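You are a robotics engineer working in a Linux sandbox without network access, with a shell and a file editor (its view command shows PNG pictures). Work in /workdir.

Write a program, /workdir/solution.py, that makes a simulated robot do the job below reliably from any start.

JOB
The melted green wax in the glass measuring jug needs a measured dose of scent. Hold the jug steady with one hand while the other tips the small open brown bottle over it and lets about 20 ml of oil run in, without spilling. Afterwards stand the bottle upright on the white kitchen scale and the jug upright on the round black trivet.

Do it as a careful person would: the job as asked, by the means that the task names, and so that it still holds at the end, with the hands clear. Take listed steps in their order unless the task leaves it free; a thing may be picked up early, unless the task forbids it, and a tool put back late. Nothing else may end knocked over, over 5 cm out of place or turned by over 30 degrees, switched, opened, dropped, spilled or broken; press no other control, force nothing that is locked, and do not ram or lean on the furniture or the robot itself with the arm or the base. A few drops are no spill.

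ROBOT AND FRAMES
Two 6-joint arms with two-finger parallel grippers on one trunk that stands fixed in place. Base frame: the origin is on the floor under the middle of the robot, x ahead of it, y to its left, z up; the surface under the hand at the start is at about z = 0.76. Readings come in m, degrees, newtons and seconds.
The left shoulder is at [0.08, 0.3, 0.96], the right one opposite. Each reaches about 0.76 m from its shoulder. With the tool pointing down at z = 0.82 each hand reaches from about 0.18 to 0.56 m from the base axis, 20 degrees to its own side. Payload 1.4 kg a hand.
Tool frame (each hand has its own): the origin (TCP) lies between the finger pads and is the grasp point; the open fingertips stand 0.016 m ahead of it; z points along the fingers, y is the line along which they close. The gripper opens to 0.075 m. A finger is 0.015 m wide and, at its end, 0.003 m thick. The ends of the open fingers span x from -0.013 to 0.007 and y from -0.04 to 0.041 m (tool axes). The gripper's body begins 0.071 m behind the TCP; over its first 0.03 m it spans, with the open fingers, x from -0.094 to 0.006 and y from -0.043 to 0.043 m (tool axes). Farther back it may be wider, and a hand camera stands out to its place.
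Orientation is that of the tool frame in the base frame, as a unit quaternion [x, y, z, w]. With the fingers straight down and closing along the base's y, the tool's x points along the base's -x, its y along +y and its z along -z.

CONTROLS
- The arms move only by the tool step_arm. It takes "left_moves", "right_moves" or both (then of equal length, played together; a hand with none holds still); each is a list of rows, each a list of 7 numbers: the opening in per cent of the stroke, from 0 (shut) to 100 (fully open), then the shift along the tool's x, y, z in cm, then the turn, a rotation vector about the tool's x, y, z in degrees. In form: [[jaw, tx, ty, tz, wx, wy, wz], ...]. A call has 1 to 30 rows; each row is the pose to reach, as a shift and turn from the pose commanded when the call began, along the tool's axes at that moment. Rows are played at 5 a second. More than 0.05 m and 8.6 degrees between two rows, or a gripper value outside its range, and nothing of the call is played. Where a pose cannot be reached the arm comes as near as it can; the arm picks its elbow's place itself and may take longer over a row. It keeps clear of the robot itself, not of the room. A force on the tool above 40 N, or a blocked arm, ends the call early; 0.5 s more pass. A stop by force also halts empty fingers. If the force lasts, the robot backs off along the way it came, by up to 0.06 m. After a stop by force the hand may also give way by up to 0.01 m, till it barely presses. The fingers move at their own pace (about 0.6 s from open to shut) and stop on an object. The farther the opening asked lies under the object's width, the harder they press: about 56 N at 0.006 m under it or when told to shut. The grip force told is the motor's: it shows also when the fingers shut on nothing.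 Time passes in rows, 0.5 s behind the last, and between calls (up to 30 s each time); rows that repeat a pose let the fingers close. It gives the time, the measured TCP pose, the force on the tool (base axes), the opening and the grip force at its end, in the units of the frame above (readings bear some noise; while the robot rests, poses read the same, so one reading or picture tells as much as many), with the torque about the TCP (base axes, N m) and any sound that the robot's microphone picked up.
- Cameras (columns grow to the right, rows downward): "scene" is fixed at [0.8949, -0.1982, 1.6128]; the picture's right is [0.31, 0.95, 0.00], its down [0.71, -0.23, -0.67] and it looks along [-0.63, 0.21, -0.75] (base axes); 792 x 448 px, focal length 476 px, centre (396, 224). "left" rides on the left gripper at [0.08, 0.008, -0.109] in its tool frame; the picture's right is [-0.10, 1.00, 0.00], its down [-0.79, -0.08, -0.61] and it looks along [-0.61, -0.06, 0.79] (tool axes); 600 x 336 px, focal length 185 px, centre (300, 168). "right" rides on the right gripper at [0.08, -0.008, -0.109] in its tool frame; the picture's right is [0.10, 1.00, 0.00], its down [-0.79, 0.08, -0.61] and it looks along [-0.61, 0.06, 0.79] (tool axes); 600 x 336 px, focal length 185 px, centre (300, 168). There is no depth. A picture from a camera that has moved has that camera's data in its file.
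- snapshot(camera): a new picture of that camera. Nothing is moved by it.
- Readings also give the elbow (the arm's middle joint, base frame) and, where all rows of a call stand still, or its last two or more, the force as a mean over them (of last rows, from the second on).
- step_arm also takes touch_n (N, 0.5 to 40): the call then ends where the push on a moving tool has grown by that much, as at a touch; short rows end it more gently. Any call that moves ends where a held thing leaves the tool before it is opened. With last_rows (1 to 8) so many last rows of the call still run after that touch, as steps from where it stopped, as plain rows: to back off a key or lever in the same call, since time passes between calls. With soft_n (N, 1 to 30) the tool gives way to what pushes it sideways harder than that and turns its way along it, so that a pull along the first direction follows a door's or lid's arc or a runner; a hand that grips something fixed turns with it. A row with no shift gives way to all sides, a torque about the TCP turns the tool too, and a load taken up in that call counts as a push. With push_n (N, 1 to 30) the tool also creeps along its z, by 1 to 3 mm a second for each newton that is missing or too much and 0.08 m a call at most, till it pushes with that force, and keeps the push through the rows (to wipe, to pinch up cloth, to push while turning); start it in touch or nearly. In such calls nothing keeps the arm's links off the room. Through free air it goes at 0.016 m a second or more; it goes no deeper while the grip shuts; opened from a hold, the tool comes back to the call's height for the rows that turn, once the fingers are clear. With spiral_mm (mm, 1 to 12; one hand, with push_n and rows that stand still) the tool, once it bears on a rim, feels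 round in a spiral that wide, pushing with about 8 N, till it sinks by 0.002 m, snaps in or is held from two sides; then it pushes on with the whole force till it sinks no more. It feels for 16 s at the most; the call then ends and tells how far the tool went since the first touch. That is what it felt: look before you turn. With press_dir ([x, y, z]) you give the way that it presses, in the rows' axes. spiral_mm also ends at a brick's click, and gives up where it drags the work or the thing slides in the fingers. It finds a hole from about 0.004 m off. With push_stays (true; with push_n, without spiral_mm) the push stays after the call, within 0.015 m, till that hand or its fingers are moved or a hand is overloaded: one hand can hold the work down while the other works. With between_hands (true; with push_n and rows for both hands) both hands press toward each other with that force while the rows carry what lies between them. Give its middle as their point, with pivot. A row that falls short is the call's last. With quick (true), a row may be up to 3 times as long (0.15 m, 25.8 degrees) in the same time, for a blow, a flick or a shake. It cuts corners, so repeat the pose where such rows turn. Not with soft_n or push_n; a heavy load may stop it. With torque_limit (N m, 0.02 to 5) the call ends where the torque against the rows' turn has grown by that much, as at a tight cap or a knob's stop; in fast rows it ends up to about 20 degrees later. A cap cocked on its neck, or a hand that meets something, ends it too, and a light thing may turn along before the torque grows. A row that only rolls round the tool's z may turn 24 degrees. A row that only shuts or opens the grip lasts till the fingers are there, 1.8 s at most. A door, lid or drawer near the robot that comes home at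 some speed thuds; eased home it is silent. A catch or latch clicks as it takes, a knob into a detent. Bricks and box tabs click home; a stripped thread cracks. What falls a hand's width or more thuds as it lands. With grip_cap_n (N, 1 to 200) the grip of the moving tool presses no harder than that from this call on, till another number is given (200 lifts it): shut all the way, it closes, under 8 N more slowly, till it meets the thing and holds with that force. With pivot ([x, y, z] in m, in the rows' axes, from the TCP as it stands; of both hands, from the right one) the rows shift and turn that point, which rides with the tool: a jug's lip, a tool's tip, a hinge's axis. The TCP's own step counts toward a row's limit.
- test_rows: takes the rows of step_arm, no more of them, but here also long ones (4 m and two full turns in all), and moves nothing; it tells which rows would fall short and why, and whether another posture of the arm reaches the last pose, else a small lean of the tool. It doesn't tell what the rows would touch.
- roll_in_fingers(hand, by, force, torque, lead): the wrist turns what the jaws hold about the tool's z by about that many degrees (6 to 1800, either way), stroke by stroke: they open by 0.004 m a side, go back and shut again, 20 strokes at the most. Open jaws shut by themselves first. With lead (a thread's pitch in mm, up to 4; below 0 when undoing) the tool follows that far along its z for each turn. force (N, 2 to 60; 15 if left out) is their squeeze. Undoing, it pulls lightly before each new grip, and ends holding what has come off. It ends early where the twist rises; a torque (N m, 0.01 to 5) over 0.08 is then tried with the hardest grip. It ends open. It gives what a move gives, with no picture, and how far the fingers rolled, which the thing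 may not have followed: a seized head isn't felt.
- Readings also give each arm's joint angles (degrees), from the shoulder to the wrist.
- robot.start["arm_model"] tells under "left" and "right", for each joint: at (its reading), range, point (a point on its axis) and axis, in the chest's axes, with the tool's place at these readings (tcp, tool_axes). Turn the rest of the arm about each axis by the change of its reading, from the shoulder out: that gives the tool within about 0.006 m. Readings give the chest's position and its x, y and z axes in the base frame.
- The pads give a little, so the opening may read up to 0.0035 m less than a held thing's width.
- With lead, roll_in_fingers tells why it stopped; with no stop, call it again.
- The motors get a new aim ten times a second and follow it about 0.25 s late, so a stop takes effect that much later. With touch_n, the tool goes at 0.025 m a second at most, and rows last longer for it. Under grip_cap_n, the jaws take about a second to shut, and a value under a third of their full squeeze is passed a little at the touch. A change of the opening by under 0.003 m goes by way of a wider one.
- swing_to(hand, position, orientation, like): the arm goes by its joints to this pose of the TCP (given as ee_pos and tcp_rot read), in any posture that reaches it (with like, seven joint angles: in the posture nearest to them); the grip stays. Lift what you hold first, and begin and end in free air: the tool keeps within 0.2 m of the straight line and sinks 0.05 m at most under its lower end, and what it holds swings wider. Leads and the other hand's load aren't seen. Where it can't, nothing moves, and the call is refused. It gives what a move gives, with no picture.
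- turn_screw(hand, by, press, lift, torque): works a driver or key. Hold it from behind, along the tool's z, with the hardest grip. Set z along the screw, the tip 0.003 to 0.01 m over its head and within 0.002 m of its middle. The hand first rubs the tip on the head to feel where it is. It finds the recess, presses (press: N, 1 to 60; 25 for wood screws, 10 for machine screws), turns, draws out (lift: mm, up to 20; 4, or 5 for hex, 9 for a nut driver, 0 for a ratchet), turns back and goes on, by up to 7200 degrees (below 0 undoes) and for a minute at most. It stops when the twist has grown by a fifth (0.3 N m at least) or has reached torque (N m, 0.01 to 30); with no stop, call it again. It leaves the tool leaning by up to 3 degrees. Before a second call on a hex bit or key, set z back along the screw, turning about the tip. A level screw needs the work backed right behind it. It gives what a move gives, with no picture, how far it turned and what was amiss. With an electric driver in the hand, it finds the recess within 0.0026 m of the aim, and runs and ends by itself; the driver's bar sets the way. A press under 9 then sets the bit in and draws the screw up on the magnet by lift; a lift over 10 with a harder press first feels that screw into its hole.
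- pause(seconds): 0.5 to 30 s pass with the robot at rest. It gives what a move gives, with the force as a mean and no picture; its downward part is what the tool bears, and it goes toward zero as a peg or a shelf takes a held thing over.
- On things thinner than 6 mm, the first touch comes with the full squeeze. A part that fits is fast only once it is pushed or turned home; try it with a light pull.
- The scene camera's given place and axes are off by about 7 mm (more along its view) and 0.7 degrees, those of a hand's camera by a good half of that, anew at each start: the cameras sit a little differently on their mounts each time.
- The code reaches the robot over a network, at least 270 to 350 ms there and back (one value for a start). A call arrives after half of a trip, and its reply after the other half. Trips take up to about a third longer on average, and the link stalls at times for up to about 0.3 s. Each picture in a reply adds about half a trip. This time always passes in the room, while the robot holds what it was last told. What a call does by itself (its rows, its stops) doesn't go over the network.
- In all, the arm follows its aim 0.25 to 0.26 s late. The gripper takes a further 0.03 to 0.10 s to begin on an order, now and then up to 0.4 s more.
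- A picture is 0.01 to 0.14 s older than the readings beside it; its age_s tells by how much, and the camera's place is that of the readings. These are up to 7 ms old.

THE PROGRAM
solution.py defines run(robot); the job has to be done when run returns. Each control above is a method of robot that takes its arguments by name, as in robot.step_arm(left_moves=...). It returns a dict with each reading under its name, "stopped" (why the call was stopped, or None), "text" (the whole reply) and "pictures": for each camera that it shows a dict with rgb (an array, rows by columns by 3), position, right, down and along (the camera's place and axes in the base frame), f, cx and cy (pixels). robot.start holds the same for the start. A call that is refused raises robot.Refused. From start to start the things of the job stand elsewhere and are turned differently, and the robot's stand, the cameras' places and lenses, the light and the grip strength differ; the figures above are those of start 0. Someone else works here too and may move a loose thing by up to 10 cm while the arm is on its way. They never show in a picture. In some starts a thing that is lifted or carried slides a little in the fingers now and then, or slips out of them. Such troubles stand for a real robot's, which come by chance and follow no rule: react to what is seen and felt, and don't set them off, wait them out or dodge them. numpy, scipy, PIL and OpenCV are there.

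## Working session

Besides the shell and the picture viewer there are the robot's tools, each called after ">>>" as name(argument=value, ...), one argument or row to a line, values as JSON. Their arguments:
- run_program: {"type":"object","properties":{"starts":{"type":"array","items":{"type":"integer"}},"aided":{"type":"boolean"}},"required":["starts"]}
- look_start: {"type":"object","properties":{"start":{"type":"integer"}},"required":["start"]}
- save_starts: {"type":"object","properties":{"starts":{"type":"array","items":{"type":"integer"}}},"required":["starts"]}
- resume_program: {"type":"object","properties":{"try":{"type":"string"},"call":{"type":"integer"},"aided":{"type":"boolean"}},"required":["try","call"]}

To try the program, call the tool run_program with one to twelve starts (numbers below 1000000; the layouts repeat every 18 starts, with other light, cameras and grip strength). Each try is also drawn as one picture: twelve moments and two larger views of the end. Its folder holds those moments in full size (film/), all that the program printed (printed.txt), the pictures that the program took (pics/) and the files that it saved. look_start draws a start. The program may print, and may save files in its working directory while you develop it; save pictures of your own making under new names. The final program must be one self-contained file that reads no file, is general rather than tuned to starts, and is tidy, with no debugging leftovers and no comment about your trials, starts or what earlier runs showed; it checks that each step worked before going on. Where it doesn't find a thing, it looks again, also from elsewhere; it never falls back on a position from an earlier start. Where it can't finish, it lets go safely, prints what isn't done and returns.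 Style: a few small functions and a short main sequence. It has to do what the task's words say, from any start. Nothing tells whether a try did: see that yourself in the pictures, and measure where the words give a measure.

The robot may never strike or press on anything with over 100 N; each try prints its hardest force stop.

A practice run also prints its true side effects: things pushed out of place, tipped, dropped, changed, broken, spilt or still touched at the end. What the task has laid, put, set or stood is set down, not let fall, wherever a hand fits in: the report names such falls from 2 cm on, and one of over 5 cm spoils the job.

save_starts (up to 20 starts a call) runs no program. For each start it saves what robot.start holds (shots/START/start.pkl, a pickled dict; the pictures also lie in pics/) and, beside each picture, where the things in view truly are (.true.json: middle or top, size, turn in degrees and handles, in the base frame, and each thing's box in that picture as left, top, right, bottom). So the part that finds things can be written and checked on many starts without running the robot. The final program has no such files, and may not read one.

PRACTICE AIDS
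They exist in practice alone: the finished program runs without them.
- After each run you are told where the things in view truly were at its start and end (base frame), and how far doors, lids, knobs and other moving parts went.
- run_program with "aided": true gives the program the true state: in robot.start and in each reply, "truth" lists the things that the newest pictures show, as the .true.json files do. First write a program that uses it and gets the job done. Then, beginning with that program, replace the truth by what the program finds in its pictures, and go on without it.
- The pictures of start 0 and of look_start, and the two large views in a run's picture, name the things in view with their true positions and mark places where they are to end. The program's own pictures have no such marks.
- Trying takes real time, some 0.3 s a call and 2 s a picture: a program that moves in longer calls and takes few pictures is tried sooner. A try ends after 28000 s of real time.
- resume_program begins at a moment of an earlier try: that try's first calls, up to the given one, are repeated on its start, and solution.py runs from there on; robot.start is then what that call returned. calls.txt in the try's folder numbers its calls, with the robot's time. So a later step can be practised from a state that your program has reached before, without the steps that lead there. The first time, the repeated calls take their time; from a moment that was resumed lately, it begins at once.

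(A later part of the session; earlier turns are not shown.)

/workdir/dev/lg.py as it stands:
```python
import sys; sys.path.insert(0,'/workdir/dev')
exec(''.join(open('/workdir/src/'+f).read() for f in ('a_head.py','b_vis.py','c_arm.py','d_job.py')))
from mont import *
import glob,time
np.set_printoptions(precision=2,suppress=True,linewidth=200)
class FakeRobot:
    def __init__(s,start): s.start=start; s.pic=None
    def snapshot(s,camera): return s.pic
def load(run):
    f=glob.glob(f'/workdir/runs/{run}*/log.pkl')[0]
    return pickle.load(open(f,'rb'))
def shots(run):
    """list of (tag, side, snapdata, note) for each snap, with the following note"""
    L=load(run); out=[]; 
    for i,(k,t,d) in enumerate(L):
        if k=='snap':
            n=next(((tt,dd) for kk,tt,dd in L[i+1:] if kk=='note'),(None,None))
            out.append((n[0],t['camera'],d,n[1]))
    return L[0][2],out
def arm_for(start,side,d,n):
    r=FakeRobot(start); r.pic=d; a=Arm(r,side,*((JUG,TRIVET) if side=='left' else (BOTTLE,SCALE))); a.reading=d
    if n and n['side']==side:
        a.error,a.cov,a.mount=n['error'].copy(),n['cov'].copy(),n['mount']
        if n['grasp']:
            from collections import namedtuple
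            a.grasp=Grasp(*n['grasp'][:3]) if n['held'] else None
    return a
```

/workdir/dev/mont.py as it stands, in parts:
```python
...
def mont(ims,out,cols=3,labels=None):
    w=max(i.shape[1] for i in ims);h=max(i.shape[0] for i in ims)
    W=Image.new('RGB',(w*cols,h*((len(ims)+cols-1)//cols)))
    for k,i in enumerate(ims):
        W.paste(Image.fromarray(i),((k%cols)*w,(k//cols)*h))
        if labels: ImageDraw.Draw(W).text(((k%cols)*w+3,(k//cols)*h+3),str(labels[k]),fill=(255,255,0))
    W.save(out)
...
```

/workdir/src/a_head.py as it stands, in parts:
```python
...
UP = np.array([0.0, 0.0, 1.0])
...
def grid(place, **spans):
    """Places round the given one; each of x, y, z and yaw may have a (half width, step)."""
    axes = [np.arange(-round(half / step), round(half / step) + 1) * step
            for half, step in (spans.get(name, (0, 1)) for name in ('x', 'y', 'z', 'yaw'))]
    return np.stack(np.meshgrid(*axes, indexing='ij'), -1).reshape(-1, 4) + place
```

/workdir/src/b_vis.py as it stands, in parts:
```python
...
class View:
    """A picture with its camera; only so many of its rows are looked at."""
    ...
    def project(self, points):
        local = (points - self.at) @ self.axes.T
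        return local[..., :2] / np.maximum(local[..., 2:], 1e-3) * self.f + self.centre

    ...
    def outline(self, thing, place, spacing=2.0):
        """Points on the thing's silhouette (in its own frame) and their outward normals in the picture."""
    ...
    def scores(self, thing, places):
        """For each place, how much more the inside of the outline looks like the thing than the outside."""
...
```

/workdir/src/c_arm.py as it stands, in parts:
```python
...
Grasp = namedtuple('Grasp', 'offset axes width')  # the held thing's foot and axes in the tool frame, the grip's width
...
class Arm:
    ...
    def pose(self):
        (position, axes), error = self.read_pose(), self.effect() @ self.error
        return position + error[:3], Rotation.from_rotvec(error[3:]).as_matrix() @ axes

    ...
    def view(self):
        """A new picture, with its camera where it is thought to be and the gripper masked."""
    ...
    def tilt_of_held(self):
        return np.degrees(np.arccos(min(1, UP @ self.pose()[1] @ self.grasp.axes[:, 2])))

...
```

>>> run_program(
  starts=[7,8,10,12,13,16,27,32],
  aided=true,
)

```text
start 7: the program ran to its end; ended at 398 s after 296 calls; force stops 0; side effects: none; picture: runs/018_start7/film.png
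truly, at the start (base frame, m): glass measuring jug middle [0.467, 0.265, 0.809], turned -64.0 degrees; fragrance oil bottle middle [0.452, -0.173, 0.816], turned -77.0 degrees; kitchen scale pan top [0.498, -0.3, 0.778], turned -90.0 degrees; trivet top [0.427, 0.007, 0.778], turned 155.0 degrees; kitchen scale tare button middle [0.394, -0.355, 0.779], slid to -0.0 (shut 0.0, open 0.002); kitchen scale middle [0.48, -0.3, 0.769], turned -90.0 degrees; lid middle [0.43, -0.45, 0.768], turned -90.0 degrees; trivet middle [0.427, 0.007, 0.769], turned 155.0 degrees; craft stick middle [0.67, 0.435, 0.761], turned -92.0 degrees; craft stick middle [0.682, 0.424, 0.761], turned -91.0 degrees; candle lighter middle [0.345, -0.67, 0.774], turned -90.0 degrees; spoon middle [0.42, 0.62, 0.769], turned 5.0 degrees; craft stick middle [0.697, 0.441, 0.761], turned -90.0 degrees; spoon rest middle [0.675, -0.47, 0.774], turned -6.0 degrees; craft stick middle [0.712, 0.419, 0.761], turned -88.0 degrees; lighter button middle [0.345, -0.643, 0.79], slid to -0.0 (shut 0.0, open 0.004)
truly, at the end (base frame, m): glass measuring jug middle [0.436, 0.025, 0.827], turned -103.0 degrees; fragrance oil bottle middle [0.504, -0.29, 0.834], turned -93.0 degrees; kitchen scale pan top [0.498, -0.3, 0.778], turned -90.0 degrees; trivet top [0.427, 0.007, 0.778], turned 155.0 degrees; kitchen scale tare button middle [0.394, -0.355, 0.779], slid to -0.0 (shut 0.0, open 0.002); kitchen scale middle [0.48, -0.3, 0.769], turned -90.0 degrees; trivet middle [0.427, 0.007, 0.769], turned 155.0 degrees; lid middle [0.43, -0.45, 0.768], turned -90.0 degrees; candle wick middle [0.668, -0.066, 0.828]; candle lighter middle [0.345, -0.67, 0.774], turned -90.0 degrees; lighter button middle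 [0.345, -0.643, 0.79], slid to -0.0 (shut 0.0, open 0.004); wicked paper cup middle [0.696, -0.058, 0.804], turned -50.0 degrees; spoon rest middle [0.675, -0.47, 0.774], turned -6.0 degrees; wicked paper cup middle [0.737, 0.034, 0.804], turned -10.0 degrees; sponge middle [0.425, -0.68, 0.776]; wicked paper cup middle [0.767, -0.149, 0.804], turned -65.0 degrees
truly, parts that move: kitchen scale tare button slides from 0 (shut) to 2 (open) mm: -0 at the start, -0 to -0 on the way, -0 at the end; lighter button slides from 0 (shut) to 4 (open) mm: -0 at the start, -0 to -0 on the way, -0 at the end

start 8: the program ran to its end; ended at 406 s after 300 calls; force stops 0; side effects: none; picture: runs/018_start8/film.png
truly, at the start (base frame, m): glass measuring jug middle [0.506, 0.228, 0.809], turned 5.0 degrees; fragrance oil bottle middle [0.565, -0.051, 0.816], turned -102.0 degrees; kitchen scale pan top [0.548, -0.25, 0.778], turned -90.0 degrees; trivet top [0.426, -0.002, 0.778], turned -14.0 degrees; kitchen scale tare button middle [0.444, -0.305, 0.779], slid to -0.0 (shut 0.0, open 0.002); lid middle [0.48, -0.4, 0.768], turned -90.0 degrees; kitchen scale middle [0.53, -0.25, 0.769], turned -90.0 degrees; candle lighter middle [0.395, -0.62, 0.774], turned -90.0 degrees; lighter button middle [0.395, -0.593, 0.79], slid to -0.0 (shut 0.0, open 0.004); trivet middle [0.426, -0.002, 0.769], turned -14.0 degrees; sponge middle [0.475, -0.63, 0.776]; spoon rest middle [0.725, -0.42, 0.774], turned -6.0 degrees; craft stick middle [0.72, 0.485, 0.761], turned -92.0 degrees; craft stick middle [0.732, 0.474, 0.761], turned -91.0 degrees; spoon middle [0.47, 0.67, 0.769], turned 5.0 degrees; craft stick middle [0.747, 0.491, 0.761],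 turned -90.0 degrees
truly, at the end (base frame, m): glass measuring jug middle [0.43, 0.014, 0.827], turned -102.0 degrees; fragrance oil bottle middle [0.542, -0.254, 0.834], turned -123.0 degrees; kitchen scale pan top [0.548, -0.25, 0.778], turned -90.0 degrees; kitchen scale tare button middle [0.444, -0.305, 0.779], slid to -0.0 (shut 0.0, open 0.002); kitchen scale middle [0.53, -0.25, 0.769], turned -90.0 degrees; trivet middle [0.426, -0.002, 0.769], turned -14.0 degrees; lid middle [0.48, -0.4, 0.768], turned -90.0 degrees; candle lighter middle [0.395, -0.62, 0.774], turned -90.0 degrees; lighter button middle [0.395, -0.593, 0.79], slid to -0.0 (shut 0.0, open 0.004); candle wick middle [0.718, -0.016, 0.828]; spoon rest middle [0.725, -0.42, 0.774], turned -6.0 degrees; sponge middle [0.475, -0.63, 0.776]; wicked paper cup middle [0.746, -0.008, 0.804], turned -50.0 degrees; wicked paper cup middle [0.817, -0.099, 0.804], turned -65.0 degrees
truly, parts that move: kitchen scale tare button slides from 0 (shut) to 2 (open) mm: -0 at the start, -0 to -0 on the way, -0 at the end; lighter button slides from 0 (shut) to 4 (open) mm: -0 at the start, -0 to -0 on the way, -0 at the end

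start 10: the program ran to its end; ended at 698 s after 481 calls; force stops 0; side effects: none; picture: runs/018_start10/film.png
truly, at the start (base frame, m): glass measuring jug middle [0.411, 0.253, 0.809], turned -142.0 degrees; fragrance oil bottle middle [0.468, 0.027, 0.816], turned 125.0 degrees; kitchen scale pan top [0.448, -0.25, 0.778], turned -90.0 degrees; trivet top [0.345, 0.02, 0.778], turned -90.0 degrees; kitchen scale tare button middle [0.344, -0.305, 0.779], slid to -0.0 (shut 0.0, open 0.002); kitchen scale middle [0.43, -0.25, 0.769], turned -90.0 degrees; lid middle [0.38, -0.4, 0.768], turned -90.0 degrees; spoon rest middle [0.625, -0.42, 0.774], turned -6.0 degrees; trivet middle [0.345, 0.02, 0.769], turned -90.0 degrees; candle lighter middle [0.295, -0.62, 0.774], turned -90.0 degrees; craft stick middle [0.632, 0.474, 0.761], turned -91.0 degrees; lighter button middle [0.295, -0.593, 0.79], slid to -0.0 (shut 0.0, open 0.004); craft stick middle [0.662, 0.469, 0.761], turned -88.0 degrees; craft stick middle [0.647, 0.491, 0.761], turned -90.0 degrees; sponge middle [0.375, -0.63, 0.776]; candle wick middle [0.618, -0.016, 0.828]
truly, at the end (base frame, m): glass measuring jug middle [0.358, 0.041, 0.827], turned -108.0 degrees; fragrance oil bottle middle [0.444, -0.25, 0.834], turned 90.0 degrees; kitchen scale pan top [0.448, -0.25, 0.778], turned -90.0 degrees; trivet top [0.345, 0.02, 0.778], turned -90.0 degrees; kitchen scale tare button middle [0.344, -0.305, 0.779], slid to -0.0 (shut 0.0, open 0.002); kitchen scale middle [0.43, -0.25, 0.769], turned -90.0 degrees; trivet middle [0.345, 0.02, 0.769], turned -90.0 degrees; lid middle [0.38, -0.4, 0.768], turned -90.0 degrees; candle lighter middle [0.295,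 -0.62, 0.774], turned -90.0 degrees; candle wick middle [0.618, -0.016, 0.828]; lighter button middle [0.295, -0.593, 0.79], slid to -0.0 (shut 0.0, open 0.004); spoon rest middle [0.625, -0.42, 0.774], turned -6.0 degrees; wicked paper cup middle [0.646, -0.008, 0.804], turned -50.0 degrees; sponge middle [0.375, -0.63, 0.776]; wicked paper cup middle [0.687, 0.084, 0.804], turned -10.0 degrees; wicked paper cup middle [0.717, -0.099, 0.804], turned -65.0 degrees
truly, parts that move: kitchen scale tare button slides from 0 (shut) to 2 (open) mm: -0 at the start, -0 to -0 on the way, -0 at the end; lighter button slides from 0 (shut) to 4 (open) mm: -0 at the start, -0 to -0 on the way, -0 at the end
Trouble: the jug slipped in the fingers
Trouble: the jug slipped in the fingers
Trouble: the jug slipped in the fingers
Trouble: the bottle slipped in the fingers
Trouble: the bottle slipped in the fingers

start 12: the program ran to its end; ended at 470 s after 344 calls; force stops 0; side effects: none; picture: runs/018_start12/film.png
truly, at the start (base frame, m): glass measuring jug middle [0.526, 0.315, 0.809], turned -148.0 degrees; fragrance oil bottle middle [0.537, 0.007, 0.816], turned -148.0 degrees; kitchen scale pan top [0.498, -0.25, 0.778], turned -90.0 degrees; trivet top [0.375, -0.026, 0.778], turned 77.0 degrees; kitchen scale tare button middle [0.394, -0.305, 0.779], slid to -0.0 (shut 0.0, open 0.002); kitchen scale middle [0.48, -0.25, 0.769], turned -90.0 degrees; lid middle [0.43, -0.4, 0.768], turned -90.0 degrees; spoon middle [0.42, 0.67, 0.769], turned 5.0 degrees; trivet middle [0.375, -0.026, 0.769], turned 77.0 degrees; candle lighter middle [0.345, -0.62, 0.774], turned -90.0 degrees; lighter button middle [0.345, -0.593, 0.79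], slid to -0.0 (shut 0.0, open 0.004); spoon rest middle [0.675, -0.42, 0.774], turned -6.0 degrees; sponge middle [0.425, -0.63, 0.776]; candle wick middle [0.668, -0.016, 0.828]; craft stick middle [0.67, 0.485, 0.761], turned -92.0 degrees; craft stick middle [0.682, 0.474, 0.761], turned -91.0 degrees
truly, at the end (base frame, m): glass measuring jug middle [0.388, -0.007, 0.827], turned -110.0 degrees; fragrance oil bottle middle [0.49, -0.256, 0.834], turned -176.0 degrees; kitchen scale pan top [0.498, -0.25, 0.778], turned -90.0 degrees; trivet top [0.375, -0.026, 0.778], turned 77.0 degrees; kitchen scale tare button middle [0.394, -0.305, 0.779], slid to -0.0 (shut 0.0, open 0.002); kitchen scale middle [0.48, -0.25, 0.769], turned -90.0 degrees; trivet middle [0.375, -0.026, 0.769], turned 77.0 degrees; lid middle [0.43, -0.4, 0.768], turned -90.0 degrees; candle lighter middle [0.345, -0.62, 0.774], turned -90.0 degrees; lighter button middle [0.345, -0.593, 0.79], slid to -0.0 (shut 0.0, open 0.004); candle wick middle [0.668, -0.016, 0.828]; spoon rest middle [0.675, -0.42, 0.774], turned -6.0 degrees; sponge middle [0.425, -0.63, 0.776]; wicked paper cup middle [0.696, -0.008, 0.804], turned -50.0 degrees; candle wick middle [0.748, 0.056, 0.836]; wicked paper cup middle [0.767, -0.099, 0.804], turned -65.0 degrees
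truly, parts that move: kitchen scale tare button slides from 0 (shut) to 2 (open) mm: -0 at the start, -0 to -0 on the way, -0 at the end; lighter button slides from 0 (shut) to 4 (open) mm: -0 at the start, -0 to -0 on the way, -0 at the end

start 13: the program ran to its end; ended at 394 s after 279 calls; force stops 0; side effects: none; picture: runs/018_start13/film.png
truly, at the start (base frame, m): glass measuring jug middle [0.494, 0.182, 0.809], turned 175.0 degrees; fragrance oil bottle middle [0.517, -0.036, 0.816], turned -29.0 degrees; kitchen scale pan top [0.498, -0.2, 0.778], turned -90.0 degrees; trivet top [0.379, 0.03, 0.778], turned 6.0 degrees; kitchen scale tare button middle [0.394, -0.255, 0.779], slid to -0.0 (shut 0.0, open 0.002); lid middle [0.43, -0.35, 0.768], turned -90.0 degrees; kitchen scale middle [0.48, -0.2, 0.769], turned -90.0 degrees; candle lighter middle [0.345, -0.57, 0.774], turned -90.0 degrees; lighter button middle [0.345, -0.543, 0.79], slid to -0.0 (shut 0.0, open 0.004); trivet middle [0.379, 0.03, 0.769], turned 6.0 degrees; sponge middle [0.425, -0.58, 0.776]; spoon rest middle [0.675, -0.37, 0.774], turned -6.0 degrees; silicone spatula middle [0.69, -0.525, 0.764], turned -90.0 degrees; candle wick middle [0.668, 0.034, 0.828]; craft stick middle [0.67, 0.535, 0.761], turned -92.0 degrees; craft stick middle [0.682, 0.524, 0.761], turned -91.0 degrees
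truly, at the end (base frame, m): glass measuring jug middle [0.39, 0.054, 0.827], turned -103.0 degrees; fragrance oil bottle middle [0.496, -0.203, 0.834], turned -46.0 degrees; kitchen scale pan top [0.498, -0.2, 0.778], turned -90.0 degrees; trivet top [0.379, 0.03, 0.778], turned 6.0 degrees; kitchen scale tare button middle [0.394, -0.255, 0.779], slid to -0.0 (shut 0.0, open 0.002); kitchen scale middle [0.48, -0.2, 0.769], turned -90.0 degrees; trivet middle [0.379, 0.03, 0.769], turned 6.0 degrees; lid middle [0.43, -0.35, 0.768], turned -90.0 degrees; candle lighter middle [0.345, -0.57, 0.774], turned -90.0 degrees; spoon rest middle [0.675, -0.37, 0.774], turned -6.0 degrees; sponge middle [0.425, -0.58, 0.776]; wicked paper cup middle [0.696, 0.042, 0.804], turned -50.0 degrees; candle wick middle [0.748, 0.106, 0.836]; wicked paper cup middle [0.767, -0.049, 0.804], turned -65.0 degrees
truly, parts that move: kitchen scale tare button slides from 0 (shut) to 2 (open) mm: -0 at the start, -0 to -0 on the way, -0 at the end; lighter button slides from 0 (shut) to 4 (open) mm: -0 at the start, -0 to -0 on the way, -0 at the end

start 16: the program ran to its end; ended at 430 s after 319 calls; force stops 0; side effects: none; picture: runs/018_start16/film.png
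truly, at the start (base frame, m): glass measuring jug middle [0.428, 0.231, 0.809], turned 129.0 degrees; fragrance oil bottle middle [0.524, 0.013, 0.816], turned 104.0 degrees; kitchen scale pan top [0.498, -0.25, 0.778], turned -90.0 degrees; trivet top [0.376, 0.025, 0.778], turned 170.0 degrees; kitchen scale tare button middle [0.394, -0.305, 0.779], slid to -0.0 (shut 0.0, open 0.002); kitchen scale middle [0.48, -0.25, 0.769], turned -90.0 degrees; lid middle [0.43, -0.4, 0.768], turned -90.0 degrees; candle lighter middle [0.345, -0.62, 0.774], turned -90.0 degrees; trivet middle [0.376, 0.025, 0.769], turned 170.0 degrees; lighter button middle [0.345, -0.593, 0.79], slid to -0.0 (shut 0.0, open 0.004); spoon rest middle [0.675, -0.42, 0.774], turned -6.0 degrees; sponge middle [0.425, -0.63, 0.776]; craft stick middle [0.712, 0.469, 0.761], turned -88.0 degrees; spoon middle [0.42, 0.67, 0.769], turned 5.0 degrees; candle wick middle [0.668, -0.016, 0.828]; silicone spatula middle [0.69, -0.575, 0.764], turned -90.0 degrees
truly, at the end (base frame, m): glass measuring jug middle [0.384, 0.044, 0.827], turned -105.0 degrees; fragrance oil bottle middle [0.5, -0.25, 0.834], turned 79.0 degrees; kitchen scale pan top [0.498, -0.25, 0.778], turned -90.0 degrees; trivet top [0.376, 0.025, 0.778], turned 170.0 degrees; kitchen scale tare button middle [0.394, -0.305, 0.779], slid to -0.0 (shut 0.0, open 0.002); kitchen scale middle [0.48, -0.25, 0.769], turned -90.0 degrees; trivet middle [0.376, 0.025, 0.769], turned 170.0 degrees; lid middle [0.43, -0.4, 0.768], turned -90.0 degrees; candle lighter middle [0.345, -0.62, 0.774], turned -90.0 degrees; lighter button middle [0.345, -0.593, 0.79], slid to -0.0 (shut 0.0, open 0.004); candle wick middle [0.668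, -0.016, 0.828]; spoon rest middle [0.675, -0.42, 0.774], turned -6.0 degrees; sponge middle [0.425, -0.63, 0.776]; wicked paper cup middle [0.767, -0.099, 0.804], turned -65.0 degrees
truly, parts that move: kitchen scale tare button slides from 0 (shut) to 2 (open) mm: -0 at the start, -0 to -0 on the way, -0 at the end; lighter button slides from 0 (shut) to 4 (open) mm: -0 at the start, -0 to -0 on the way, -0 at the end

start 27: the program ran to its end; ended at 1062 s after 652 calls; force stops 0; side effects: none; picture: runs/018_start27/film.png
truly, at the start (base frame, m): glass measuring jug middle [0.473, 0.207, 0.809], turned -54.0 degrees; fragrance oil bottle middle [0.528, 0.076, 0.816], turned 5.0 degrees; kitchen scale pan top [0.498, -0.2, 0.778], turned -90.0 degrees; trivet top [0.384, 0.005, 0.778], turned 94.0 degrees; kitchen scale tare button middle [0.394, -0.255, 0.779], slid to -0.0 (shut 0.0, open 0.002); lid middle [0.43, -0.35, 0.768], turned -90.0 degrees; kitchen scale middle [0.48, -0.2, 0.769], turned -90.0 degrees; candle lighter middle [0.345, -0.57, 0.774], turned -90.0 degrees; lighter button middle [0.345, -0.543, 0.79], slid to -0.0 (shut 0.0, open 0.004); sponge middle [0.425, -0.58, 0.776]; trivet middle [0.384, 0.005, 0.769], turned 94.0 degrees; spoon rest middle [0.675, -0.37, 0.774], turned -6.0 degrees; craft stick middle [0.67, 0.535, 0.761], turned -92.0 degrees; silicone spatula middle [0.69, -0.525, 0.764], turned -90.0 degrees; craft stick middle [0.682, 0.524, 0.761], turned -91.0 degrees; candle wick middle [0.668, 0.034, 0.828]
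truly, at the end (base frame, m): glass measuring jug middle [0.395, 0.017, 0.827], turned -105.0 degrees; fragrance oil bottle middle [0.498, -0.177, 0.834], turned 39.0 degrees; kitchen scale pan top [0.498, -0.2, 0.778], turned -90.0 degrees; trivet top [0.384, 0.005, 0.778], turned 94.0 degrees; kitchen scale tare button middle [0.394, -0.255, 0.779], slid to -0.0 (shut 0.0, open 0.002); trivet middle [0.384, 0.005, 0.769], turned 94.0 degrees; kitchen scale middle [0.48, -0.2, 0.769], turned -90.0 degrees; lid middle [0.43, -0.35, 0.768], turned -90.0 degrees; candle wick middle [0.668, 0.034, 0.828]; wicked paper cup middle [0.696, 0.042, 0.804], turned -50.0 degrees; spoon rest middle [0.675, -0.37, 0.774], turned -6.0 degrees; candle lighter middle [0.345, -0.57, 0.774], turned -90.0 degrees; wicked paper cup middle [0.737, 0.134, 0.804], turned -10.0 degrees; lighter button middle [0.345, -0.543, 0.79], slid to -0.0 (shut 0.0, open 0.004); polka dot tray middle [0.753, 0.071, 0.78], turned -112.0 degrees; sponge middle [0.425, -0.58, 0.776]
truly, parts that move: kitchen scale tare button slides from 0 (shut) to 2 (open) mm: -0 at the start, -0 to -0 on the way, -0 at the end; lighter button slides from 0 (shut) to 4 (open) mm: -0 at the start, -0 to -0 on the way, -0 at the end
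Trouble: the jug slipped in the fingers
Trouble: the bottle slipped in the fingers
Trouble: the bottle slipped in the fingers
Trouble: the bottle slipped in the fingers
Trouble: the bottle slipped in the fingers
Trouble: the bottle slipped in the fingers
Trouble: the bottle slipped in the fingers
Trouble: the bottle slipped in the fingers
Trouble: the bottle slipped in the fingers
Trouble: the bottle slipped in the fingers
Not done: dose the wax; stand the bottle on the scale; stand the jug on the trivet

start 32: the program ran to its end; ended at 411 s after 291 calls; force stops 0; side effects: none; picture: runs/018_start32/film.png
truly, at the start (base frame, m): glass measuring jug middle [0.433, 0.244, 0.809], turned 174.0 degrees; fragrance oil bottle middle [0.45, -0.123, 0.816], turned -161.0 degrees; kitchen scale pan top [0.498, -0.25, 0.778], turned -90.0 degrees; trivet top [0.457, 0.019, 0.778], turned 150.0 degrees; kitchen scale tare button middle [0.394, -0.305, 0.779], slid to -0.0 (shut 0.0, open 0.002); kitchen scale middle [0.48, -0.25, 0.769], turned -90.0 degrees; lid middle [0.43, -0.4, 0.768], turned -90.0 degrees; candle lighter middle [0.345, -0.62, 0.774], turned -90.0 degrees; trivet middle [0.457, 0.019, 0.769], turned 150.0 degrees; lighter button middle [0.345, -0.593, 0.79], slid to -0.0 (shut 0.0, open 0.004); spoon rest middle [0.675, -0.42, 0.774], turned -6.0 degrees; sponge middle [0.425, -0.63, 0.776]; craft stick middle [0.67, 0.485, 0.761], turned -92.0 degrees; craft stick middle [0.682, 0.474, 0.761], turned -91.0 degrees; craft stick middle [0.697, 0.491, 0.761], turned -90.0 degrees; craft stick middle [0.712, 0.469, 0.761], turned -88.0 degrees
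truly, at the end (base frame, m): glass measuring jug middle [0.465, 0.035, 0.827], turned -99.0 degrees; fragrance oil bottle middle [0.492, -0.252, 0.834], turned 174.0 degrees; kitchen scale pan top [0.498, -0.25, 0.778], turned -90.0 degrees; trivet top [0.457, 0.019, 0.778], turned 150.0 degrees; kitchen scale tare button middle [0.394, -0.305, 0.779], slid to -0.0 (shut 0.0, open 0.002); trivet middle [0.457, 0.019, 0.769], turned 150.0 degrees; kitchen scale middle [0.48, -0.25, 0.769], turned -90.0 degrees; lid middle [0.43, -0.4, 0.768], turned -90.0 degrees; candle wick middle [0.668, -0.016, 0.828]; wicked paper cup middle [0.696, -0.008, 0.804], turned -50.0 degrees; candle wick middle [0.748, 0.056, 0.836]; wicked paper cup middle [0.737, 0.084, 0.804], turned -10.0 degrees; candle lighter middle [0.345, -0.62, 0.774], turned -90.0 degrees; lighter button middle [0.345, -0.593, 0.79], slid to -0.0 (shut 0.0, open 0.004); polka dot tray middle [0.753, 0.021, 0.78], turned -112.0 degrees; candle wick middle [0.798, 0.019, 0.84]
truly, parts that move: kitchen scale tare button slides from 0 (shut) to 2 (open) mm: -0 at the start, -0 to -0 on the way, -0 at the end; lighter button slides from 0 (shut) to 4 (open) mm: -0 at the start, -0 to -0 on the way, -0 at the end
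```

```bash
cd /workdir; python dev/sumry.py 018 | cut -c1-420
```

```text
018_start7 brim ['79.38'] end 84.79 lag 0.6 pitch l42/84 l46/84 r55/53 | w ['40.7'] | rel r:F0.0,z17,t1 l:F-1.1,z21,t2 | moved [] | t 396.8 
018_start8 brim ['80.49'] end 86.11 lag 0.9 pitch l46/84 r55/52 | w ['40.8'] | rel l:F4.8,z1,t2 r:F1.7,z15,t1 l:F-0.5,z22,t1 | moved [] | t 405.7 
018_start10 brim ['85.84'] end 91.56 lag 6.7 pitch l46/83 l46/84 r55/54 r56/54 r56/56 r59/62 | w ['40.5', '40.6', '41.3'] | rel l:F1.6,z2,t3 l:F-1.2,z35,t0 l:F-1.7,z44,t0 l:F-1.9,z54,t0 r:F1.2,z15,t11 r:F-4.1,z19,t0 r:F1.3,z18,t1 l:F-1.7,z20,t2 | moved [] | t 697.0 the jug slipped in the fingers; the jug slipped in the fingers; the jug slipped in the fingers; the bottle slipped in the fingers; the bottle slipped in t
018_start12 brim ['80.37'] end 86.13 lag 1.2 pitch l46/83 r55/53 | w ['41.2'] | rel l:F3.0,z1,t2 r:F1.9,z17,t1 l:F-2.3,z19,t2 | moved [] | t 469.2 
018_start13 brim ['80.12'] end 85.18 lag 1.1 pitch l46/85 r55/51 | w ['41.2'] | rel l:F9.2,z2,t2 r:F0.7,z16,t1 l:F-1.3,z20,t2 | moved [] | t 393.1 
018_start16 brim ['79.71'] end 85.11 lag 0.3 pitch l46/85 r55/51 | w ['40.5'] | rel l:F5.3,z3,t4 r:F1.8,z16,t1 l:F-2.0,z19,t2 | moved [] | t 429.0 
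018_start27 brim [] end  lag 0.0 pitch l46/84 l46/85 l57/85 r55/51 r55/52 r55/53 r56/53 r56/54 | w ['41.2', '40.9', '40.9', '41.0', '40.5', '40.2', '40.8', '41.0', '40.6'] | rel l:F4.9,z1,t2 l:F2.9,z22,t0 r:F0.9,z17,t8 r:F-3.2,z18,t2 r:F-3.0,z19,t0 r:F-3.6,z18,t1 r:F1.6,z17,t7 r:F3.0,z20,t13 r:F2.1,z17,t7 r:F2.2,z17,t11 r:F1.2,z18,t11 l:F-0.1,z22,t1 | moved [] | t 1057. the jug slipped in the fingers; the bottle slip
018_start32 brim ['81.52'] end 86.79 lag 1.7 pitch l46/83 r53/55 r55/52 r57/55 | w ['41.1'] | rel l:F2.9,z4,t3 r:F1.8,z18,t3 l:F0.4,z21,t1 | moved [] | t 410.7 
```

View /tmp/m.png

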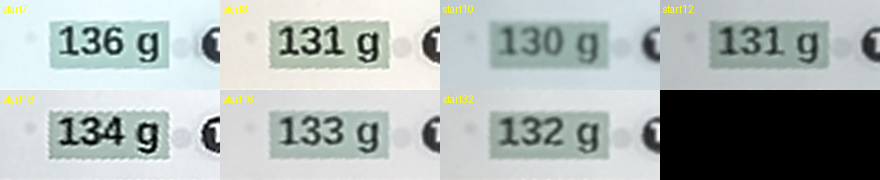

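```bash
cd /workdir; cut -c1-170 runs/018_start27/notes.txt | grep -v "let_ru\|take_bottle\|take_handle\|find_jug" | awk 'NR>0' | grep -B3 -A2 '!!' | head -110
```

```text
214.5 #67 l grip/hold_o  w12.4 tilt 0.5 pitch 46 grip 85 | jug z35 off [-2. -0.  2.] t1 az-1
219.3 #69 l grip/hold_o  w12.3 tilt 10.0 pitch 57 grip 85 | jug z29 off [0. 6. 1.] t13 az+0
224.8 #71 l grip/hold_o  w12.4 tilt 2.4 pitch 57 grip 85 | jug z32 off [ 0. -2.  4.] t5 az-0
   !! the jug slipped in the fingers in hold_over_stand/check_grip
250.7 #75 l release      w12.3 Fz 2.9 | jug z22 off [ 1. -6.  3.] t0 az-0
267.6 #77 l survey       w74.8  | jug z18 off [-1. -1.  0.] t0 az-78 | trivet z0 off [-0.  0.  0.] t0
--
346.6 #100 r dose         w40.3 
354.1 #101 r grip/dose    w40.3 tilt 43.6 pitch 55 grip 51 | bottle z141 off [ 26. -27.  14.] t42
354.1 #102 r dose         w40.3  | trivet z0 off [ 3. -1.  0.] t0
   !! the bottle slipped in the fingers in dose/check_grip
387.7 #104 r release      w40.3 Fz 0.9 | bottle z17 off [ 5.  3. -4.] t8
399.8 #105 r survey       w74.5  | bottle z18 off [-1. -2.  1.] t0 | trivet z0 off [-2. -3.  0.] t0 | scale z0 off [ 0. -3.  0.] t0
420.2 #109 r take         w40.9 F53 tcp [ 3.  0. 54.] | bottle z18 off [3. 2. 1.] t0
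423.8 #111 r grip/hold_o  w40.9 tilt 1.4 pitch 56 grip 54 | bottle z18 off [ 1.  2. -0.] t2
427.9 #113 r grip/hold_o  w40.9 tilt 1.0 pitch 56 grip 54 | bottle z28 off [ 1.  1. -0.] t1
   !! the bottle slipped in the fingers in hold_over_stand/check_grip
432.9 #116 r release      w40.4 Fz -3.2 | bottle z18 off [ 2. -0. -1.] t2
445.4 #117 r survey       w74.5  | bottle z18 off [ 0. -1.  1.] t0 | trivet z0 off [-1. -3.  0.] t0 | scale z0 off [ 1. -2.  0.] t0
467.5 #121 r take         w40.9 F53 tcp [ 5.  0. 52.] | bottle z18 off [3. 2. 1.] t0
471.0 #123 r grip/hold_o  w40.9 tilt 1.5 pitch 55 grip 52 | bottle z19 off [1. 2. 0.] t2
   !! the bottle slipped in the fingers in hold_over_stand/check_grip
475.1 #126 r release      w40.0 Fz -3.0 | bottle z19 off [3. 1. 0.] t0
487.4 #127 r survey       w75.0  | bottle z18 off [ 1. -2.  1.] t0 | trivet z0 off [-2. -3.  0.] t0 | scale z0 off [ 2. -2.  0.] t0
508.3 #131 r take         w41.0 F53 tcp [ 5.  0. 54.] | bottle z18 off [3. 2. 1.] t0
511.8 #133 r grip/hold_o  w41.0 tilt 1.4 pitch 56 grip 54 | bottle z18 off [ 2.  1. -0.] t2
   !! the bottle slipped in the fingers in hold_over_stand/check_grip
516.0 #136 r release      w40.5 Fz -3.6 | bottle z18 off [ 2.  1. -0.] t1
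528.3 #137 r survey       w75.0  | bottle z18 off [ 1. -1.  1.] t0 | trivet z0 off [-2. -3.  0.] t0 | scale z0 off [ 3. -1.  0.] t0
--
576.5 #152 r dose         w40.5 
584.1 #153 r grip/dose    w40.5 tilt 43.6 pitch 56 grip 54 | bottle z138 off [ 26. -28.  19.] t42
584.1 #154 r dose         w40.5  | trivet z0 off [ 2. -2.  0.] t0
   !! the bottle slipped in the fingers in dose/check_grip
618.6 #156 r release      w40.1 Fz 1.6 | bottle z17 off [ 5.  3. -3.] t7
630.7 #157 r survey       w75.3  | bottle z18 off [ 1. -2.  1.] t0 | trivet z0 off [-0. -3.  0.] t0 | scale z0 off [ 2. -3.  0.] t0
--
678.8 #172 r dose         w40.2 
686.8 #173 r grip/dose    w40.2 tilt 43.7 pitch 55 grip 53 | bottle z142 off [ 26. -28.  18.] t42
686.8 #174 r dose         w40.2  | trivet z0 off [ 3. -1.  0.] t0
   !! the bottle slipped in the fingers in dose/check_grip
724.2 #176 r release      w39.8 Fz 3.0 | bottle z20 off [6. 3. 0.] t13
736.6 #177 r survey       w74.7  | bottle z18 off [ 1. -2.  1.] t0 | trivet z0 off [-1. -3.  0.] t0 | scale z0 off [ 3. -3.  0.] t0
--
789.1 #194 r dose         w40.8 
797.1 #195 r grip/dose    w40.8 tilt 43.7 pitch 56 grip 53 | bottle z141 off [ 27. -29.  18.] t42
797.1 #196 r dose         w40.8  | trivet z0 off [ 3. -1.  0.] t0
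   !! the bottle slipped in the fingers in dose/check_grip
831.7 #198 r release      w40.3 Fz 2.1 | bottle z17 off [ 5.  3. -2.] t7
843.7 #199 r survey       w74.9  | bottle z18 off [ 2. -1.  1.] t0 | trivet z0 off [ 0. -3.  0.] t0 | scale z0 off [ 3. -3.  0.] t0
--
891.9 #214 r dose         w41.0 
899.8 #215 r grip/dose    w41.0 tilt 43.5 pitch 55 grip 52 | bottle z141 off [ 27. -29.  18.] t42
899.8 #216 r dose         w41.0  | trivet z0 off [ 4. -1.  0.] t0
   !! the bottle slipped in the fingers in dose/check_grip
934.7 #218 r release      w41.0 Fz 2.2 | bottle z17 off [ 4.  2. -2.] t11
947.1 #219 r survey       w74.8  | bottle z18 off [ 2. -3.  1.] t0 | trivet z0 off [ 2. -3.  0.] t0 | scale z0 off [ 3. -4.  0.] t0
--
995.6 #234 r dose         w40.6 
1003.4 #235 r grip/dose    w40.6 tilt 43.8 pitch 55 grip 52 | bottle z141 off [ 28. -29.  18.] t43
1003.4 #236 r dose         w40.6  | trivet z0 off [5. 0. 0.] t0
   !! the bottle slipped in the fingers in dose/check_grip
1038.5 #238 r release      w40.1 Fz 1.2 | bottle z18 off [ 5.  3. -1.] t11
1057.7 #239 l release      w12.0 Fz -0.1 | jug z22 off [-1. -8.  3.] t1 az-1
```

```bash
cd /workdir; cat dev/lg.py; cat dev/inhand.py | head -50; cat runs/018_start27/printed.txt | head -3; ls runs/018_start27 runs/018_start27/pics | head
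```

```text
import sys; sys.path.insert(0,'/workdir/dev')
exec(''.join(open('/workdir/src/'+f).read() for f in ('a_head.py','b_vis.py','c_arm.py','d_job.py')))
from mont import *
import glob,time
np.set_printoptions(precision=2,suppress=True,linewidth=200)
class FakeRobot:
    def __init__(s,start): s.start=start; s.pic=None
    def snapshot(s,camera): return s.pic
def load(run):
    f=glob.glob(f'/workdir/runs/{run}*/log.pkl')[0]
    return pickle.load(open(f,'rb'))
def shots(run):
    """list of (tag, side, snapdata, note) for each snap, with the following note"""
    L=load(run); out=[]; 
    for i,(k,t,d) in enumerate(L):
        if k=='snap':
            n=next(((tt,dd) for kk,tt,dd in L[i+1:] if kk=='note'),(None,None))
            out.append((n[0],t['camera'],d,n[1]))
    return L[0][2],out
def arm_for(start,side,d,n):
    r=FakeRobot(start); r.pic=d; a=Arm(r,side,*((JUG,TRIVET) if side=='left' else (BOTTLE,SCALE))); a.reading=d
    if n and n['side']==side:
        a.error,a.cov,a.mount=n['error'].copy(),n['cov'].copy(),n['mount']
        if n['grasp']:
            from collections import namedtuple
            a.grasp=Grasp(*n['grasp'][:3]) if n['held'] else None
    return a
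exec(open('/workdir/dev/lg.py').read())
import os
def cases(runs):
  C=[]
  for f in sorted(sum((glob.glob(f'/workdir/runs/{r}*') for r in runs),[])):
    run=os.path.basename(f); L=load(run); start=L[0][2]; cnt=-1
    for i,(k,t,d) in enumerate(L):
      if k=='snap': cnt+=1; snap=d; cam=t['camera']
      if k!='note' or d['side']!='right': continue
      if t=='take': g0=Grasp(*d['grasp'][:3])
      if t.startswith('grip') and cam=='right':
        a=arm_for(start,'right',snap,d); a.grasp=g0; C.append((run,cnt,a,d))
  return C
def measure(a,thing,sd,reaches=(7,5,3,2,2)):
    view,(position,axes),(offset,inner,_)=a.view(),a.pose(),a.grasp
    view.at, view.axes = ((view.at - position) @ axes - offset) @ inner, view.axes @ axes @ inner
    places = grid([0, 0, -0.02, 0], x=(0.024, 0.004), z=(0.04, 0.002))
    guess = places[view.scores(thing, places).argmax()]*[0,0,1,0]
    _,(sh,),e,cov=fit(view,[(thing,guess)],[0,0,0,0],reaches,np.diag(sd)**2,-offset@inner)
    return 1000*(guess[0]-e[0]),1000*(guess[2]-e[2]),np.degrees(e[4]),sh
if __name__=='__main__':
  C=cases(['012_start47','015'])
  slid=lambda r,c:r=='015_start44' and (103<=c<=142 or c==13)
  for con in [(0,0,-1),(.4,0,-1),(.7,0,-1),(1,0,-1),(1,-1,0),(1,-.7,-.7)]:
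   for sx in (.008,.002):
    th=BOTTLE._replace(contrast=con)
    M=np.array([measure(a,th,[sx,.002,.008,.02,.2,.001]) for r,c,a,d in C]); S=np.array([slid(r,c) for r,c,a,d in C]); T=np.array([a.tilt_of_held()>20 for r,c,a,d in C])
    print(con,sx,'still: mean',M[~S].mean(0),'sd',M[~S].std(0),'th range',M[~S,2].min().round(1),M[~S,2].max().round(1),'tipped',M[~S&T,2].round(0),'| slid',M[S,2].round(0))
Trouble: the jug slipped in the fingers
Trouble: the bottle slipped in the fingers
Trouble: the bottle slipped in the fingers
runs/018_start27:
calls.txt
film
film.png
log.pkl
notes.txt
pics
printed.txt
solution.py
```

```bash
cd /workdir; cat > dev/slip69.py <<'E'
exec(open('/workdir/dev/lg.py').read())
run=sys.argv[1]; ids=[int(x) for x in sys.argv[2:]]
L=load(run); start=L[0][2]; cnt=-1; last={}; ims=[]; lab=[]
for i,(k,t,d) in enumerate(L):
    if k=='note': last[d['side']]=d
    if k=='snap':
        cnt+=1
        if cnt in ids:
            side=t['camera']; a=arm_for(start,side,d,last[side]); tr=d['truth0'][a.load.name]
            view,(position,axes),(offset,inner,_)=a.view(),a.pose(),a.grasp
            view.at, view.axes = ((view.at - position) @ axes - offset) @ inner, view.axes @ axes @ inner
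            places = grid([0, 0, -0.02, 0], x=(0.024, 0.004), z=(0.04, 0.002))
            guess = places[view.scores(a.load, places).argmax()]
            im=d['pictures'][side]['rgb'].copy()
            for p in view.project(view.outline(a.load,np.zeros(4),6.)[0]): cv2.circle(im,tuple(np.int32(p+.5)),1,(0,255,0),-1)
            t0=a.tilt_of_held()
            g=(bottle_slid if side=='right' else jug_swung)(view,guess,a.grasp); a.grasp=g
            print(cnt,'w%.1f'%(1000*a.width),'true tilt',tr[4],'assumed %.1f'%t0,'after %.1f'%a.tilt_of_held(),'guess',guess[:3]*1000,'pitch %.0f'%np.degrees(np.arccos(-g.axes[2,2])),'grip',-1000*g.offset@g.axes)
            ims.append(im[:260,130:470]); lab.append(str(cnt))
mont(ims,'/tmp/m.png',4,lab)
E
python dev/slip69.py 018_start27 101 103 155 175 197 217 237 115
```

```text
101 w40.3 true tilt 42.0 assumed 43.6 after 43.6 guess [ 8.  0. -6.] pitch 55 grip [ 1.45  0.   51.44]
103 w40.3 true tilt 68.0 assumed 69.3 after 74.5 guess [ 4.  0. -6.] pitch 63 grip [ 2.52  0.   53.32]
115 w40.4 true tilt 2.0 assumed 0.4 after 2.5 guess [ -8.   0. -14.] pitch 59 grip [ 4.15  0.   69.47]
155 w40.5 true tilt 67.0 assumed 68.8 after 73.4 guess [-8.  0.  0.] pitch 62 grip [ 4.55  0.   55.92]
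175 w40.2 true tilt 68.0 assumed 69.0 after 76.0 guess [ 8.  0. -6.] pitch 65 grip [ 5.01  0.   54.93]
197 w40.8 true tilt 67.0 assumed 69.0 after 73.9 guess [ 8.  0. -6.] pitch 63 grip [ 3.18  0.   54.38]
217 w41.0 true tilt 68.0 assumed 68.9 after 76.4 guess [ 8.  0. -6.] pitch 66 grip [ 2.93  0.   53.93]
237 w40.6 true tilt 68.0 assumed 69.0 after 76.6 guess [ 4.  0. -4.] pitch 66 grip [ 4.09  0.   54.39]
```

View /tmp/m.png

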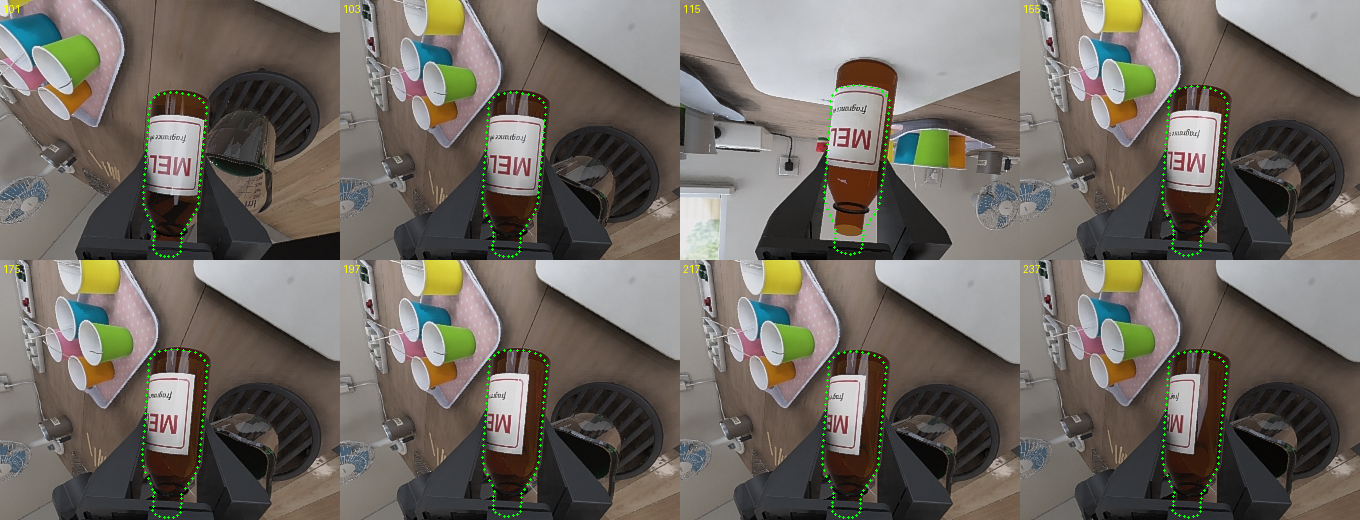

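```bash
cd /workdir; cat > dev/inhand2.py <<'E'
exec(open('/workdir/dev/lg.py').read())
import os
def cases(runs,side='right'):
  C=[]
  for f in sorted(sum((glob.glob(f'/workdir/runs/{r}*') for r in runs),[])):
    run=os.path.basename(f)
    if not os.path.exists(f+'/log.pkl'): continue
    L=pickle.load(open(f+'/log.pkl','rb')); start=L[0][2]; cnt=-1; last=None; take=0; g0=None
    for i,(k,t,d) in enumerate(L):
      if k=='note' and d['side']==side:
        last=d
        if t=='take': g0=Grasp(*d['grasp'][:3]); take+=1; ref=None
        if t=='release': g0=None
      if k=='snap':
        cnt+=1
        if t['camera']!=side or g0 is None or not d.get('truth0'): continue
        if not (L[i-1][0]=='step' and len(L[i-1][1].get(side+'_moves',[]))==1): continue
        a=arm_for(start,side,d,last); a.grasp=g0
        if abs(a.width-g0.width)>.005: continue
        name=a.load.name; tr=d['truth0'][name]
        p,ax=a.pose(); R=ax@g0.axes; h=.0565 if side=='right' else .049
        dev=R.T@(tr[:3]+h*UP-(p+ax@g0.offset+R@(h*UP)))
        v=a.view(); off,inner,_=g0
        v.at,v.axes=((v.at-p)@ax-off)@inner,v.axes@ax@inner
        v.rgb=v.rgb.astype(np.uint8); v.clear=v.clear.astype(np.uint8)
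        C.append(dict(run=run,cnt=cnt,take=take,view=v.__dict__,g0=tuple(g0),dev=dev*1000,tilt=a.tilt_of_held(),true=tr[4],w=a.width,R=R))
  return C
def mkview(c):
    v=View.__new__(View); v.__dict__.update(c['view']); v.rgb=v.rgb.astype(np.float32); v.clear=v.clear.astype(np.float32); return v
if __name__=='__main__' and len(sys.argv)>1 and sys.argv[1]=='make':
  for side in ('right','left'):
    C=cases(['012','015','017','018'],side); pickle.dump(C,open(f'/tmp/cases_{side}.pkl','wb')); print(len(C))
E
python dev/inhand2.py make; python - <<'E'
import pickle,numpy as np,itertools
C=pickle.load(open('/tmp/cases_right.pkl','rb'))
for k,g in itertools.groupby(C,lambda c:(c['run'],c['take'])):
    g=list(g); d=np.array([c['dev'] for c in g]); t=np.array([c['true']-c['tilt'] for c in g])
    if np.ptp(d[:,2])>6 or np.abs(t).max()>3.5 or np.abs(d[:,2]).max()>6:
        print(k,' '.join('%d:%.0f/%.0f,%.0f/%+.0f'%(c['cnt'],c['tilt'],c['dev'][0],c['dev'][2],c['true']-c['tilt']) for c in g))
E
```

```text
470
722
('015_start17', 1) 7:2/-1,-0/+1 9:0/-2,-0/-0 11:1/-2,-1/+0 13:0/-1,1/+1 15:1/-1,-0/+0 17:0/-1,-0/+1 19:0/-1,0/+1 21:0/-1,-0/+1 61:0/-1,-0/+1 63:2/-6,2/-1 80:1/-2,4/+0 82:1/-1,5/+1 84:1/-1,6/+1 86:0/-1,6/+1 88:0/-1,5/+1 90:0/-1,5/+1 92:0/-1,5/+1 94:0/-0,5/+1 96:0/-0,5/-0
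('015_start44', 1) 7:1/-1,-0/-0 9:2/-1,-1/+1 11:0/-1,-1/+1 13:2/-4,-21/+2 15:2/-5,-21/+2
('015_start44', 2) 23:3/-3,-1/+1 25:0/-3,-1/-0 27:0/-3,-0/+1 29:0/-3,-0/-0 31:0/-3,0/+1 33:1/-4,0/+0 35:0/-4,1/+1 37:0/-3,1/-0 101:2/-3,0/+0 103:43/-0,-7/-4 124:2/1,-10/+11 126:0/1,-10/+12 128:0/0,-9/+12 130:1/-0,-9/+11 132:0/-1,-9/+12 134:0/-1,-8/+11 136:0/-1,-8/+11 140:0/-1,-8/+11 142:43/2,-14/-9
('017_start3', 1) 7:3/-2,-0/+0 9:0/-1,-1/+1 11:1/-1,-0/+0 13:0/-1,-0/+1 15:0/-2,0/+1 17:0/-1,0/+1 19:0/-1,0/+1 61:0/-1,-0/+1 62:0/-5,-5/+4 64:45/-2,-8/-4 66:71/-2,-7/-4 68:74/-3,-6/-4 96:3/-2,-1/+1 98:3/-2,-1/-1 100:3/-2,-1/-1 102:3/-3,-1/-1 104:3/-2,-2/-2 106:2/-2,-2/-0 108:3/-3,-3/-2 110:3/-2,-2/-2 112:3/-3,-2/-2
('017_start4', 1) 7:1/-3,-1/+1 9:1/-2,-1/+1 11:1/-3,-1/+1 13:0/-3,-6/+2 15:1/-4,-7/+1 17:1/-4,-6/+0 19:0/-4,-7/+2 21:0/-4,-5/+2 23:0/-3,-6/+2 25:1/-3,-6/+1 27:0/-3,-8/+3 29:0/-3,-8/+3 71:0/-3,-8/+3 72:1/-4,-6/+2 74:43/-4,-8/-2 76:70/-3,-8/-3 78:74/-3,-7/-4 107:2/-3,-5/+1 109:3/-3,-6/-1 111:2/-3,-6/+0 113:2/-3,-6/-0 115:2/-3,-6/-1 117:3/-2,-7/-2 119:3/-3,-6/-2
('017_start44', 1) 7:1/-1,-0/+0 9:1/-5,-11/-0 11:1/-5,-12/-1 13:1/-5,-12/-0 15:1/-5,-12/-0 17:1/-5,-11/-0 19:1/-5,-11/+1 21:1/-5,-11/+1 23:0/-5,-10/+1 25:1/-5,-11/+1 27:1/-5,-10/+1 29:1/-6,-10/+1 91:2/-6,-10/+0 92:1/-6,-15/+3
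('017_start44', 2) 100:1/-2,-0/-0 102:1/-2,-1/+0 104:0/-2,-0/+1 107:0/-3,-1/+1 108:0/-3,-1/+1 110:43/-0,-4/-1 112:69/1,-4/-1 114:72/1,-4/-1 138:2/0,1/+0 140:0/0,1/+1 142:0/-0,1/+1 144:1/-1,2/+0 146:0/-3,2/+1 148:0/-3,2/+1 150:0/-3,2/+1
('018_start10', 1) 7:3/-7,-1/-0 9:0/-9,-2/-0 11:0/-8,-1/+1 13:0/-9,-0/-0 15:1/-8,0/+0 17:1/-8,1/+0 19:1/-7,1/-1 21:0/-9,1/+1 23:0/-9,1/+1 25:0/-8,1/+1 27:0/-8,1/+1 29:1/-8,1/+0 31:0/-12,1/+3 123:0/-12,1/+3 124:0/-21,-2/+7 126:42/-25,-4/-4 128:66/-24,-5/-4 130:70/-25,-5/-4 165:4/-28,-1/+2
('018_start10', 2) 173:2/-5,-0/+0 175:0/-10,-16/-0
('018_start16', 1) 7:1/-3,-1/+0 9:2/-3,-1/+1 11:1/-4,-2/+0 13:0/-3,-1/-0 15:0/-3,0/-0 17:0/-3,-0/-0 19:0/-4,0/+1 21:0/-3,0/+1 23:0/-3,1/+1 25:0/-3,1/+1 27:0/-3,1/+1 29:0/-2,2/+1 31:0/-2,2/+1 73:0/-2,1/-0 74:1/-3,2/-1 76:43/-2,-1/-0 78:69/-1,-4/-1 80:72/-2,-3/-0 106:1/-2,1/+1 108:0/-3,2/+1 110:1/-2,3/+1 112:0/-3,3/+1 114:0/-2,2/+1 116:0/-2,2/+1 118:0/-3,2/-0 120:0/-2,3/-0
('018_start27', 1) 7:1/-5,-0/+0 9:2/-5,-1/-0 11:1/-5,-1/-0 13:0/-5,-0/-0 15:0/-5,-0/-0 17:0/-5,1/-0 19:0/-5,2/-0 21:0/-5,3/-0 23:0/-4,3/-0 25:0/-4,3/-0 27:0/-5,2/-0 29:0/-3,3/-0 31:0/-4,3/-0 33:0/-5,3/+1 35:0/-5,4/+1 37:0/-5,5/+1 98:1/-5,4/+0 99:1/-3,3/+0 101:44/-3,0/-2 103:69/-0,-2/-1
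('018_start27', 2) 111:1/-3,0/+1 113:1/-2,0/-0 115:0/-6,-15/+2
('018_start27', 3) 123:2/-3,-0/+0 125:0/-8,-17/-0
('018_start27', 4) 133:1/-3,0/+1 135:0/-5,-13/+1
('018_start32', 1) 7:2/-3,-1/+1 9:0/-3,-1/-0 11:0/-3,-1/-0 13:0/-3,-1/-0 15:0/-2,0/+1 17:0/-2,0/-0 19:0/-2,0/+1 61:0/-2,0/+1 62:0/-7,0/+2 64:43/-5,-4/-1 66:69/-3,-3/-2 68:72/-4,-2/-1 93:1/-4,4/+2 95:0/-4,1/+2 97:2/-4,1/-0 99:3/-4,1/-1 101:3/-4,1/-1 103:2/-4,1/+1 105:2/-3,1/+1
('018_start8', 1) 7:1/-2,-0/+0 9:2/-2,-1/+1 11:0/-1,-1/+1 13:0/-1,0/-0 15:0/-2,1/-0 17:0/-2,-0/-0 19:0/-1,0/-0 21:0/-2,0/+1 23:0/-2,1/-0 25:0/-1,0/+1 27:0/-2,1/-0 67:0/-2,1/-0 68:1/-2,1/+0 70:43/-0,-2/-0 72:69/1,-3/-1 74:72/0,-2/-1 98:2/-1,3/-0 100:0/-1,3/-0 102:1/-2,4/+0 104:0/-2,3/+1 106:0/-2,3/-0 108:1/-3,3/+0 110:0/-3,3/-0
```

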